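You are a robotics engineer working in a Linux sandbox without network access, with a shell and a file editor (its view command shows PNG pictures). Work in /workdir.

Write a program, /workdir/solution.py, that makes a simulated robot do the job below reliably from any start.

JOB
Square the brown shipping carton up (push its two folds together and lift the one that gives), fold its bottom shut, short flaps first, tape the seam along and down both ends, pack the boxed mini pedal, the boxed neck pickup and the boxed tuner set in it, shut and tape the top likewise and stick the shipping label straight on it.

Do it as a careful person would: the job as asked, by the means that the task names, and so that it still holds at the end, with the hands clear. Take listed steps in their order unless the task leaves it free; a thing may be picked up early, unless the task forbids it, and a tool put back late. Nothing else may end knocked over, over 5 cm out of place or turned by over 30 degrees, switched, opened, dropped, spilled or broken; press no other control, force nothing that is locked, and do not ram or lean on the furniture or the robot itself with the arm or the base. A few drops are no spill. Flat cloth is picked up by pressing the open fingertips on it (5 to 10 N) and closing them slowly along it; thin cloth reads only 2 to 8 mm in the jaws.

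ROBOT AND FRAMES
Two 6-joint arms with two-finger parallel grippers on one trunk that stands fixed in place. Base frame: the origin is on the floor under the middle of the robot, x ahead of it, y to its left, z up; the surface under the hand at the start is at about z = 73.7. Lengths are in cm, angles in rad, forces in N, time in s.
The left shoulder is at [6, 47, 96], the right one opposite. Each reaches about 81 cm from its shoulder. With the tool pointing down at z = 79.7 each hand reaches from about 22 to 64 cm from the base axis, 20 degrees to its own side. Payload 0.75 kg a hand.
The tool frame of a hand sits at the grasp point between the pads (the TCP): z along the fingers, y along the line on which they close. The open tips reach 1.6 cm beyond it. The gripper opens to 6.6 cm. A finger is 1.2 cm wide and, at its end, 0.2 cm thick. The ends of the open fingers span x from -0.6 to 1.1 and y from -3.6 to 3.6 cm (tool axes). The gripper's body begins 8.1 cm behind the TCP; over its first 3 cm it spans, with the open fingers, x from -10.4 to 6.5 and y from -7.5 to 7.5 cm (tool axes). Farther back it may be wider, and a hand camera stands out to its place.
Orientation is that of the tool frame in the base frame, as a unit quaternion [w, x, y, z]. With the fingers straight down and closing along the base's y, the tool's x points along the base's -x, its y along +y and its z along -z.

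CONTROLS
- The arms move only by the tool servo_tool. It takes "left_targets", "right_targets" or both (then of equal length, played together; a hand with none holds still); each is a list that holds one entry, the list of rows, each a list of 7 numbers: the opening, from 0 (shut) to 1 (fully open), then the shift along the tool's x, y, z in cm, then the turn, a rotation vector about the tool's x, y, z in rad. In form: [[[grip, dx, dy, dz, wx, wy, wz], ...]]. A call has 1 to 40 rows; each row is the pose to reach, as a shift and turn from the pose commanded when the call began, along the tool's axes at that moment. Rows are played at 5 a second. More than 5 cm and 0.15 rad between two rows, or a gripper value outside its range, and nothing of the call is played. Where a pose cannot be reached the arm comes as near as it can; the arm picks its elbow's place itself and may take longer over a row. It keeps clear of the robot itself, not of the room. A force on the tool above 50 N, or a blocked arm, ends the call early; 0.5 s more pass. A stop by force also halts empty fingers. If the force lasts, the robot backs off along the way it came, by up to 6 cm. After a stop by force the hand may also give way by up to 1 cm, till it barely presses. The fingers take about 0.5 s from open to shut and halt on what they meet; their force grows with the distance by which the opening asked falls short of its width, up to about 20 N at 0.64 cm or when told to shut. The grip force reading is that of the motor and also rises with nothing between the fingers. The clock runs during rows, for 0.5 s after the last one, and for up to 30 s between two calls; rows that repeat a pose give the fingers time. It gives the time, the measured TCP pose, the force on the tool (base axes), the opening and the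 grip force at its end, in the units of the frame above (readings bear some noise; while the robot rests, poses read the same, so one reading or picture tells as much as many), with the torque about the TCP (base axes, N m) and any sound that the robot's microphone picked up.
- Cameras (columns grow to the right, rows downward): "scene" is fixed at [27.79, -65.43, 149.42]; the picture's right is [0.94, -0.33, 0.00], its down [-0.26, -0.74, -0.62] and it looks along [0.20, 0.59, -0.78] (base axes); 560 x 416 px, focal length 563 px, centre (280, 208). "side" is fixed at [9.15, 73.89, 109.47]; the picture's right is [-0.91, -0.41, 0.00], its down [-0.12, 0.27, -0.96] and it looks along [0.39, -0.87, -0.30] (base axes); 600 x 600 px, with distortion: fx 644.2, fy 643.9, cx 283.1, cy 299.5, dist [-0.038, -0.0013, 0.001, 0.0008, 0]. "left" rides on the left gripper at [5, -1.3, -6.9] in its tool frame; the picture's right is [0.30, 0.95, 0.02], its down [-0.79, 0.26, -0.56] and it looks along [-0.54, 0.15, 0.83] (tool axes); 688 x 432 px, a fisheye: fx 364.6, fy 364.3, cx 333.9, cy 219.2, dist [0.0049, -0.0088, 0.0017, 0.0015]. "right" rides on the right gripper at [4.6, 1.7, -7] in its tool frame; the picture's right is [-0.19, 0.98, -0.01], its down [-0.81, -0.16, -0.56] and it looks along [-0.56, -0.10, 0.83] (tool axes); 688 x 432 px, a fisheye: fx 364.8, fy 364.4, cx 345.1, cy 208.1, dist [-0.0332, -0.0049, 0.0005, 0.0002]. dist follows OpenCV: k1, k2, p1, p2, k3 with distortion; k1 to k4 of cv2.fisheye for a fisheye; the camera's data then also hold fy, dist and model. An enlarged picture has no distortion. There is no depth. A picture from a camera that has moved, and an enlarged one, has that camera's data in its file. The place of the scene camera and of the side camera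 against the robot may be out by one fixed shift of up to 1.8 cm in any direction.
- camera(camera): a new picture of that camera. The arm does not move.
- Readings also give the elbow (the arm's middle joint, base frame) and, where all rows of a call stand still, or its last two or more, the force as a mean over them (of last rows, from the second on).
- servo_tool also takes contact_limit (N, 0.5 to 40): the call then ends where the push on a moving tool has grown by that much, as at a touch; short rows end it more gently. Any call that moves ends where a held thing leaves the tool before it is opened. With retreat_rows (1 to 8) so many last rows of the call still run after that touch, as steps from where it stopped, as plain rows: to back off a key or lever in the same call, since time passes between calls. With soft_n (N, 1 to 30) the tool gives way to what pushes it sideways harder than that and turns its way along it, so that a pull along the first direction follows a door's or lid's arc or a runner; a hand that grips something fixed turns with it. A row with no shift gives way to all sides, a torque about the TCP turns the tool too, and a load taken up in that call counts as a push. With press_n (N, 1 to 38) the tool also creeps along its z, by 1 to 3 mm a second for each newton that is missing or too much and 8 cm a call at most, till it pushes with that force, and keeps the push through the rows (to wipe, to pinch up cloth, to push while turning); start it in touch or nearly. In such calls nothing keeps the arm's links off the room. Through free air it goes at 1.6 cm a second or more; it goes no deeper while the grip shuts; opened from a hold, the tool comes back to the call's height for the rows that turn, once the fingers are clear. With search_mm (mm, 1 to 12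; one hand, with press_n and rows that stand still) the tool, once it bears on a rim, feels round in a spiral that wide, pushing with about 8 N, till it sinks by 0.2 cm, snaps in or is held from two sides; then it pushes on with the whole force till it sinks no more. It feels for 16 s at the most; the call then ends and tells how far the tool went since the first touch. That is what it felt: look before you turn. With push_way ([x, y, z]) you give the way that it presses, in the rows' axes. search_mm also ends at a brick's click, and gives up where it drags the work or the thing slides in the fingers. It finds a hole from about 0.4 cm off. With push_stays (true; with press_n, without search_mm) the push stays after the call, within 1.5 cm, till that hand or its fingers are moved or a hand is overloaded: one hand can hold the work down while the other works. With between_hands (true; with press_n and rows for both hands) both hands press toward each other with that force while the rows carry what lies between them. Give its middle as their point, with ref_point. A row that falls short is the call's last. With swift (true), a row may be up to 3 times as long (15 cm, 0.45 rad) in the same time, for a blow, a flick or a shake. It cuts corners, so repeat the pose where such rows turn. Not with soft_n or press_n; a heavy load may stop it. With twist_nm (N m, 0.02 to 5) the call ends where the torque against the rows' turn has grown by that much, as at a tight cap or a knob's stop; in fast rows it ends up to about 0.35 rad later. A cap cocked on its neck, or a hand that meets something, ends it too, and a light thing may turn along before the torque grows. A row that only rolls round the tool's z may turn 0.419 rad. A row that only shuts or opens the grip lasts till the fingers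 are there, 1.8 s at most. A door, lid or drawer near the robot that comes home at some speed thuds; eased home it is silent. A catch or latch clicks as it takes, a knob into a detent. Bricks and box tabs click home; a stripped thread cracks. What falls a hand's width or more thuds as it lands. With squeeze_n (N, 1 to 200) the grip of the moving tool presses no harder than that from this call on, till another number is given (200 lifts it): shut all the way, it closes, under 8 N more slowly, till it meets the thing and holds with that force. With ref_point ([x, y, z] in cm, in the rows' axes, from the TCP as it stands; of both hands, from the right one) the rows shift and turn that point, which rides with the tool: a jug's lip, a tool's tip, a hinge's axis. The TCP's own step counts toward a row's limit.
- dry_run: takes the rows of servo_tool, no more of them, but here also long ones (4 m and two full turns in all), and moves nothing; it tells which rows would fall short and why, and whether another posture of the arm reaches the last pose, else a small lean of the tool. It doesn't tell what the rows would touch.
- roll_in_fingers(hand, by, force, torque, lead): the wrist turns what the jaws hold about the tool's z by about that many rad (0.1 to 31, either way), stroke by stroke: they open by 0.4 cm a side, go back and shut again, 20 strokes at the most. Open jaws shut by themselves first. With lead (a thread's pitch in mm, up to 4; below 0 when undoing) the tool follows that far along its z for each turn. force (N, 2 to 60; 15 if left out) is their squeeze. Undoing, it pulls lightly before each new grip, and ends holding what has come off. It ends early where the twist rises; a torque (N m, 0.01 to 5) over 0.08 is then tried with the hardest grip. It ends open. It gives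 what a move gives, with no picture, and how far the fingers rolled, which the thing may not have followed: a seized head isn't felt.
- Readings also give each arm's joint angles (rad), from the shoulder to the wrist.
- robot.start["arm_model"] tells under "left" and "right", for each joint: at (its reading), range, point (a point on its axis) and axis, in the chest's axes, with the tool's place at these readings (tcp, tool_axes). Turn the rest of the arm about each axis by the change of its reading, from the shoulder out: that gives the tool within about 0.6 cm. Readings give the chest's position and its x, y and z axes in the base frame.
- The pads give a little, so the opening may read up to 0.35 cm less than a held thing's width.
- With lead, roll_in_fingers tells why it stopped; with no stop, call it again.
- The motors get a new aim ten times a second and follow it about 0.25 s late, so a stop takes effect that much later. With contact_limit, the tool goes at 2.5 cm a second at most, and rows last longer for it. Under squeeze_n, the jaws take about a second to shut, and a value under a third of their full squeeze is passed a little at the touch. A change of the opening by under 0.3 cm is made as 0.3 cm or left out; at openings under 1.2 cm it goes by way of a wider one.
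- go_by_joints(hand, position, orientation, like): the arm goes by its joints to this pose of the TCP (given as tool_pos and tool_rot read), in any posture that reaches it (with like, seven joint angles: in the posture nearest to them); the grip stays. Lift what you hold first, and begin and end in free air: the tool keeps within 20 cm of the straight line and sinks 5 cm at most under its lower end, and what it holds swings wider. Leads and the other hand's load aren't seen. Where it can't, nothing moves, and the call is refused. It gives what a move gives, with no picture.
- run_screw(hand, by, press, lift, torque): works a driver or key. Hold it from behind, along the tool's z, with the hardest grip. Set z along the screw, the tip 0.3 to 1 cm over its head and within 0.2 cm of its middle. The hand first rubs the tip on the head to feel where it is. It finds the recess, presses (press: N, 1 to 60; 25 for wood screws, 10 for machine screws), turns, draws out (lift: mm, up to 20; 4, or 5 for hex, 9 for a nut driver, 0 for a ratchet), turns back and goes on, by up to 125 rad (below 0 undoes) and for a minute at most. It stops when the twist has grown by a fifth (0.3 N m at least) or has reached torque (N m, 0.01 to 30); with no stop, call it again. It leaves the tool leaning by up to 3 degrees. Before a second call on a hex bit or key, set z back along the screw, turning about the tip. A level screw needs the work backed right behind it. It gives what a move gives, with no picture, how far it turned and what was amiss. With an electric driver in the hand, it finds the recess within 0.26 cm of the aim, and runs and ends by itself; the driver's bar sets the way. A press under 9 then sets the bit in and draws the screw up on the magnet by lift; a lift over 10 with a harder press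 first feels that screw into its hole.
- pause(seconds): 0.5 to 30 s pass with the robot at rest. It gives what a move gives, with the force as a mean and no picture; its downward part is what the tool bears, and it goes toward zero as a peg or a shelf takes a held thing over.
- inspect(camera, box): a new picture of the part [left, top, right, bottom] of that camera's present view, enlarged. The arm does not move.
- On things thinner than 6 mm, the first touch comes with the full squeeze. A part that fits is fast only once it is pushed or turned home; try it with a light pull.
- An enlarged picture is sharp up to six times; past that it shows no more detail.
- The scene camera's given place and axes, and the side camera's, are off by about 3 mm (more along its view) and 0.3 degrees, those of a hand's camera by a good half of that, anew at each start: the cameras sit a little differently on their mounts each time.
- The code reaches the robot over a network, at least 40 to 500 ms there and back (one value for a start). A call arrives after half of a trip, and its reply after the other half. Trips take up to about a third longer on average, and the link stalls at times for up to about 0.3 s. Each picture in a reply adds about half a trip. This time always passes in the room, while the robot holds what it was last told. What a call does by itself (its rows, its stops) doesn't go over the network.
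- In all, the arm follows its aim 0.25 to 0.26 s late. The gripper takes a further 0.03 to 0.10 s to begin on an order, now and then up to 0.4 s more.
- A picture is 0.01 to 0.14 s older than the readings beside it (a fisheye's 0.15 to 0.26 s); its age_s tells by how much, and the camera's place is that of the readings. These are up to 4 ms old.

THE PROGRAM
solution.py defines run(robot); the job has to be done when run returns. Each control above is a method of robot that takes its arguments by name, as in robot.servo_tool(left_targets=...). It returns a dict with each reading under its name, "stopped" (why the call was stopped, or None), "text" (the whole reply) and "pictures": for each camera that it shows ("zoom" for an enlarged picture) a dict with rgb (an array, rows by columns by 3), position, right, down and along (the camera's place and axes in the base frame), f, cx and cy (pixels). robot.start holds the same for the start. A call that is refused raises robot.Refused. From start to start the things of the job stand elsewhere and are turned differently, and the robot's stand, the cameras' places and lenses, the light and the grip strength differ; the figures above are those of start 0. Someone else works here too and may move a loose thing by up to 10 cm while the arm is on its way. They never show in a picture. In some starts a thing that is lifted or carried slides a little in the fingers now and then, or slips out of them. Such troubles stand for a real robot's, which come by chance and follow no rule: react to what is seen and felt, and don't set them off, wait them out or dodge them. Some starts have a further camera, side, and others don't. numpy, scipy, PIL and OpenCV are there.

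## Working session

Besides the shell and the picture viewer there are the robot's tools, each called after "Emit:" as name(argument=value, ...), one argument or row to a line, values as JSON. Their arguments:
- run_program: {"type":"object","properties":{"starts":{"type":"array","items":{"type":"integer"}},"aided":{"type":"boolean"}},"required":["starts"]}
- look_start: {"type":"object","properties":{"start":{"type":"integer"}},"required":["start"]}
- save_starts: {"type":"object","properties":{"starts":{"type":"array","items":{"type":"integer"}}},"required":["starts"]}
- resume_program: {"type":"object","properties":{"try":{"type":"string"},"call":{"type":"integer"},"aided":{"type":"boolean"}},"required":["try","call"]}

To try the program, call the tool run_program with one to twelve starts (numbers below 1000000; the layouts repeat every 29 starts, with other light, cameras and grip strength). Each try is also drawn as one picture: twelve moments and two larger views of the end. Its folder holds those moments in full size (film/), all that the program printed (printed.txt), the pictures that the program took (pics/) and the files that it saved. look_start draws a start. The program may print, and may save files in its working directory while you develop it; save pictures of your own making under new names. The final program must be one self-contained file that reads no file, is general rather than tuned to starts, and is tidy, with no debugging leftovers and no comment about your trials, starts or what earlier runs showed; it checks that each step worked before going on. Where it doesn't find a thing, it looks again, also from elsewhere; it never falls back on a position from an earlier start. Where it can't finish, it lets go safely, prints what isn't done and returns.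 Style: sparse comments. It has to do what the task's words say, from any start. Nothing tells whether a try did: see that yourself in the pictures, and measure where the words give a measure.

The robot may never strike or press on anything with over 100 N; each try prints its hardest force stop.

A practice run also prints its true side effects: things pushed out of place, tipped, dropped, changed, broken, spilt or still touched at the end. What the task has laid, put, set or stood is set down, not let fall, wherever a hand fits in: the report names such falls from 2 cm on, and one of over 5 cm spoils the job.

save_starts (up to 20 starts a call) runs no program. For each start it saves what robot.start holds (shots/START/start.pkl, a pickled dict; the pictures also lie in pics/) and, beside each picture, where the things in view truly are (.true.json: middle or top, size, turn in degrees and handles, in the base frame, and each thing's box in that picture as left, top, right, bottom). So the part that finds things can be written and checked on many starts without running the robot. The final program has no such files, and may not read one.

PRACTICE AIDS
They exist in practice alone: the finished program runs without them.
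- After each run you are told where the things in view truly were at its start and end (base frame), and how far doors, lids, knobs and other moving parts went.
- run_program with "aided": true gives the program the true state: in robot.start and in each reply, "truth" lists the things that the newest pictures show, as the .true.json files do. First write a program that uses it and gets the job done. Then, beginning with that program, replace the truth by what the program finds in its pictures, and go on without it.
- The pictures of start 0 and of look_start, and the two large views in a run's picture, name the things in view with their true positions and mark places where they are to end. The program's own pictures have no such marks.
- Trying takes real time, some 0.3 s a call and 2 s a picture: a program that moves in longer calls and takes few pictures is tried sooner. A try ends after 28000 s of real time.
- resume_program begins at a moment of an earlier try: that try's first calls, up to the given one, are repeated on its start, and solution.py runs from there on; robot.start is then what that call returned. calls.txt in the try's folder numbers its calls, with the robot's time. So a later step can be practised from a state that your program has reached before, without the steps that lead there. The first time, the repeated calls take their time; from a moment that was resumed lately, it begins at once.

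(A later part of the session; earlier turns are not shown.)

View /workdir/m.png

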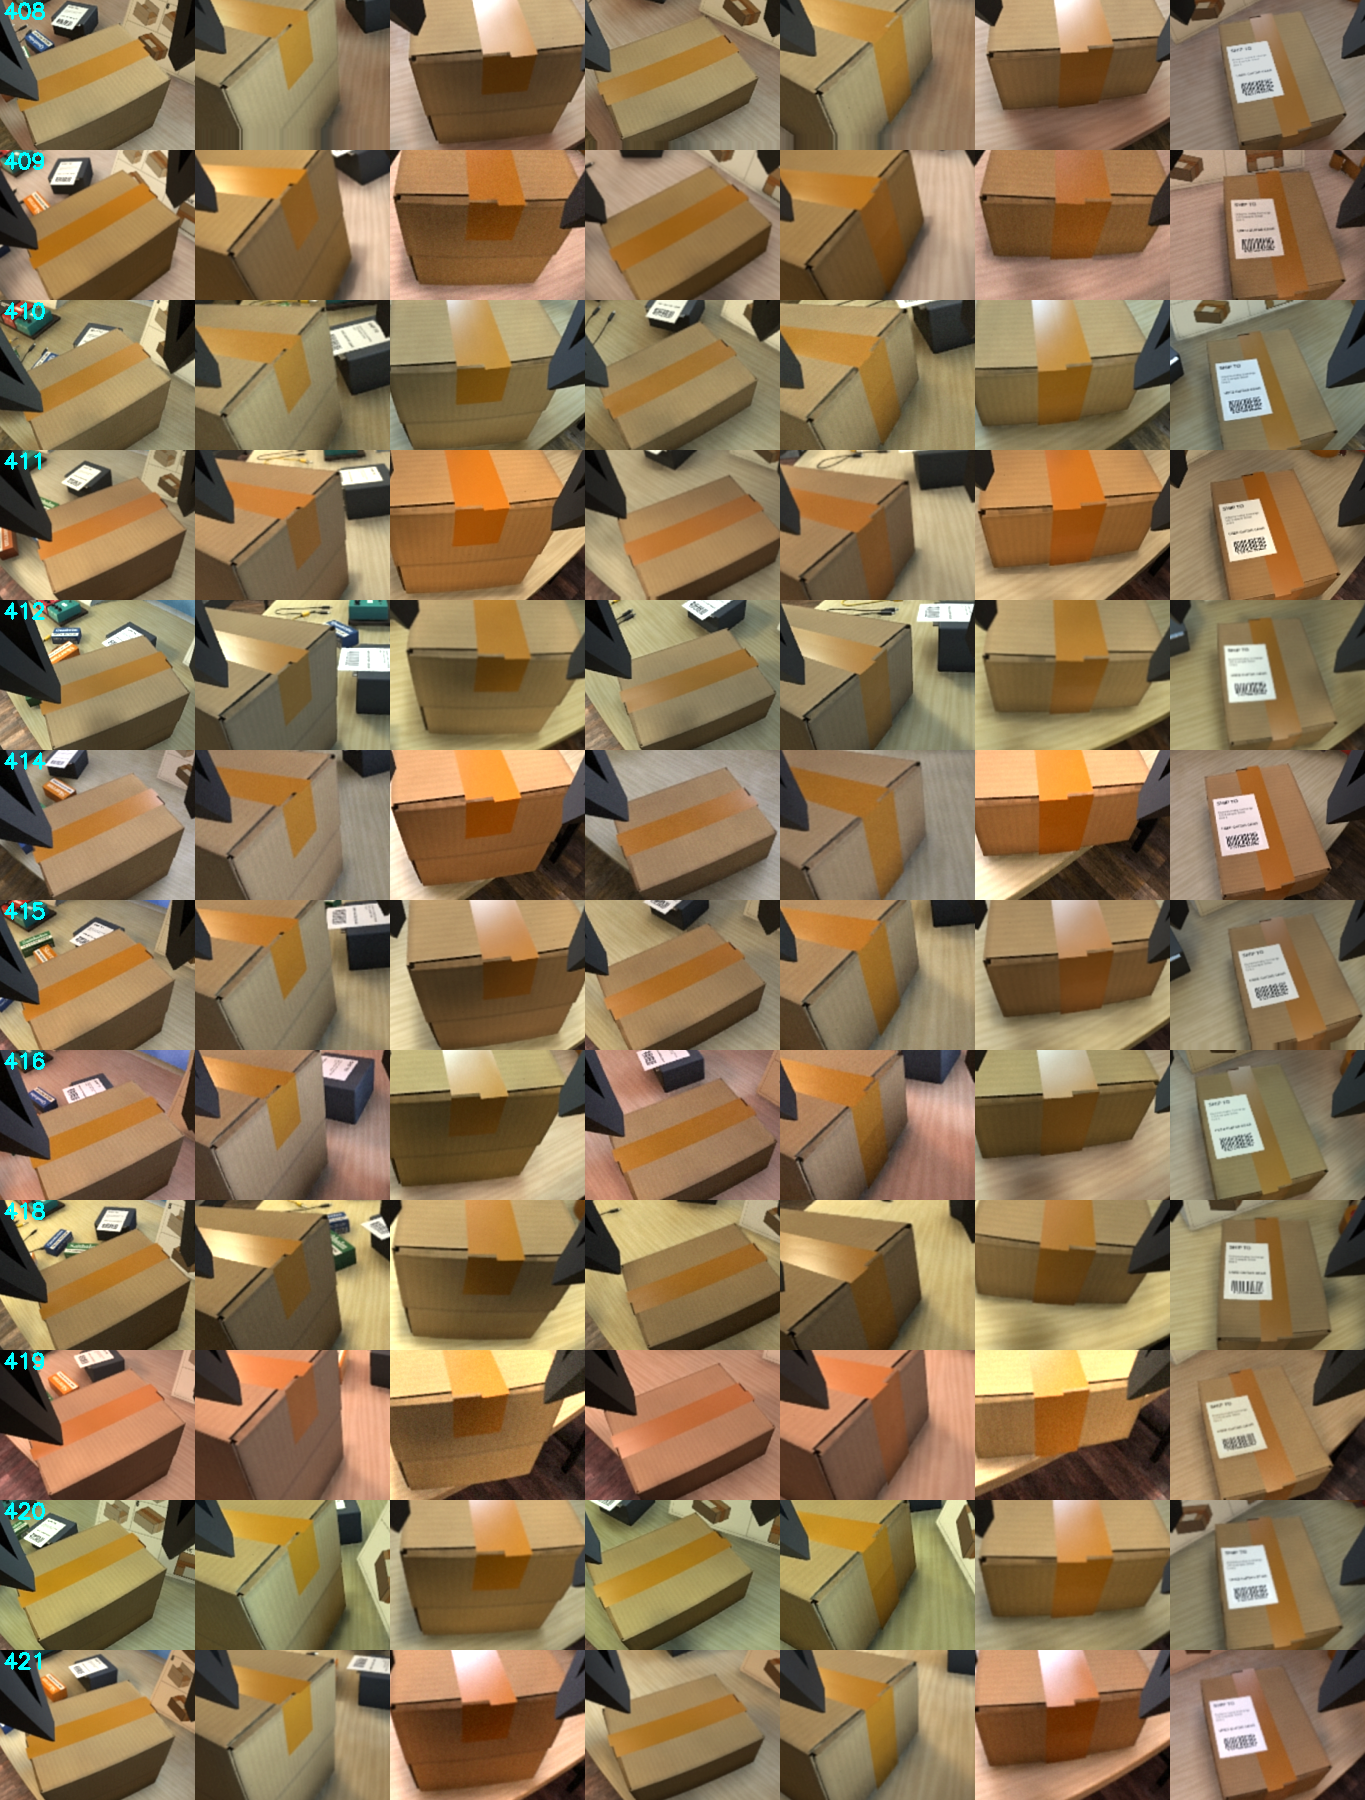

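View /workdir/m1.png

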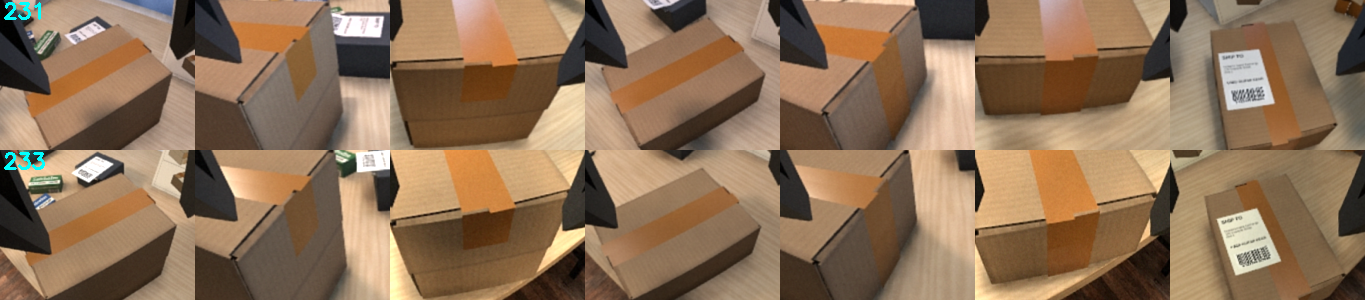

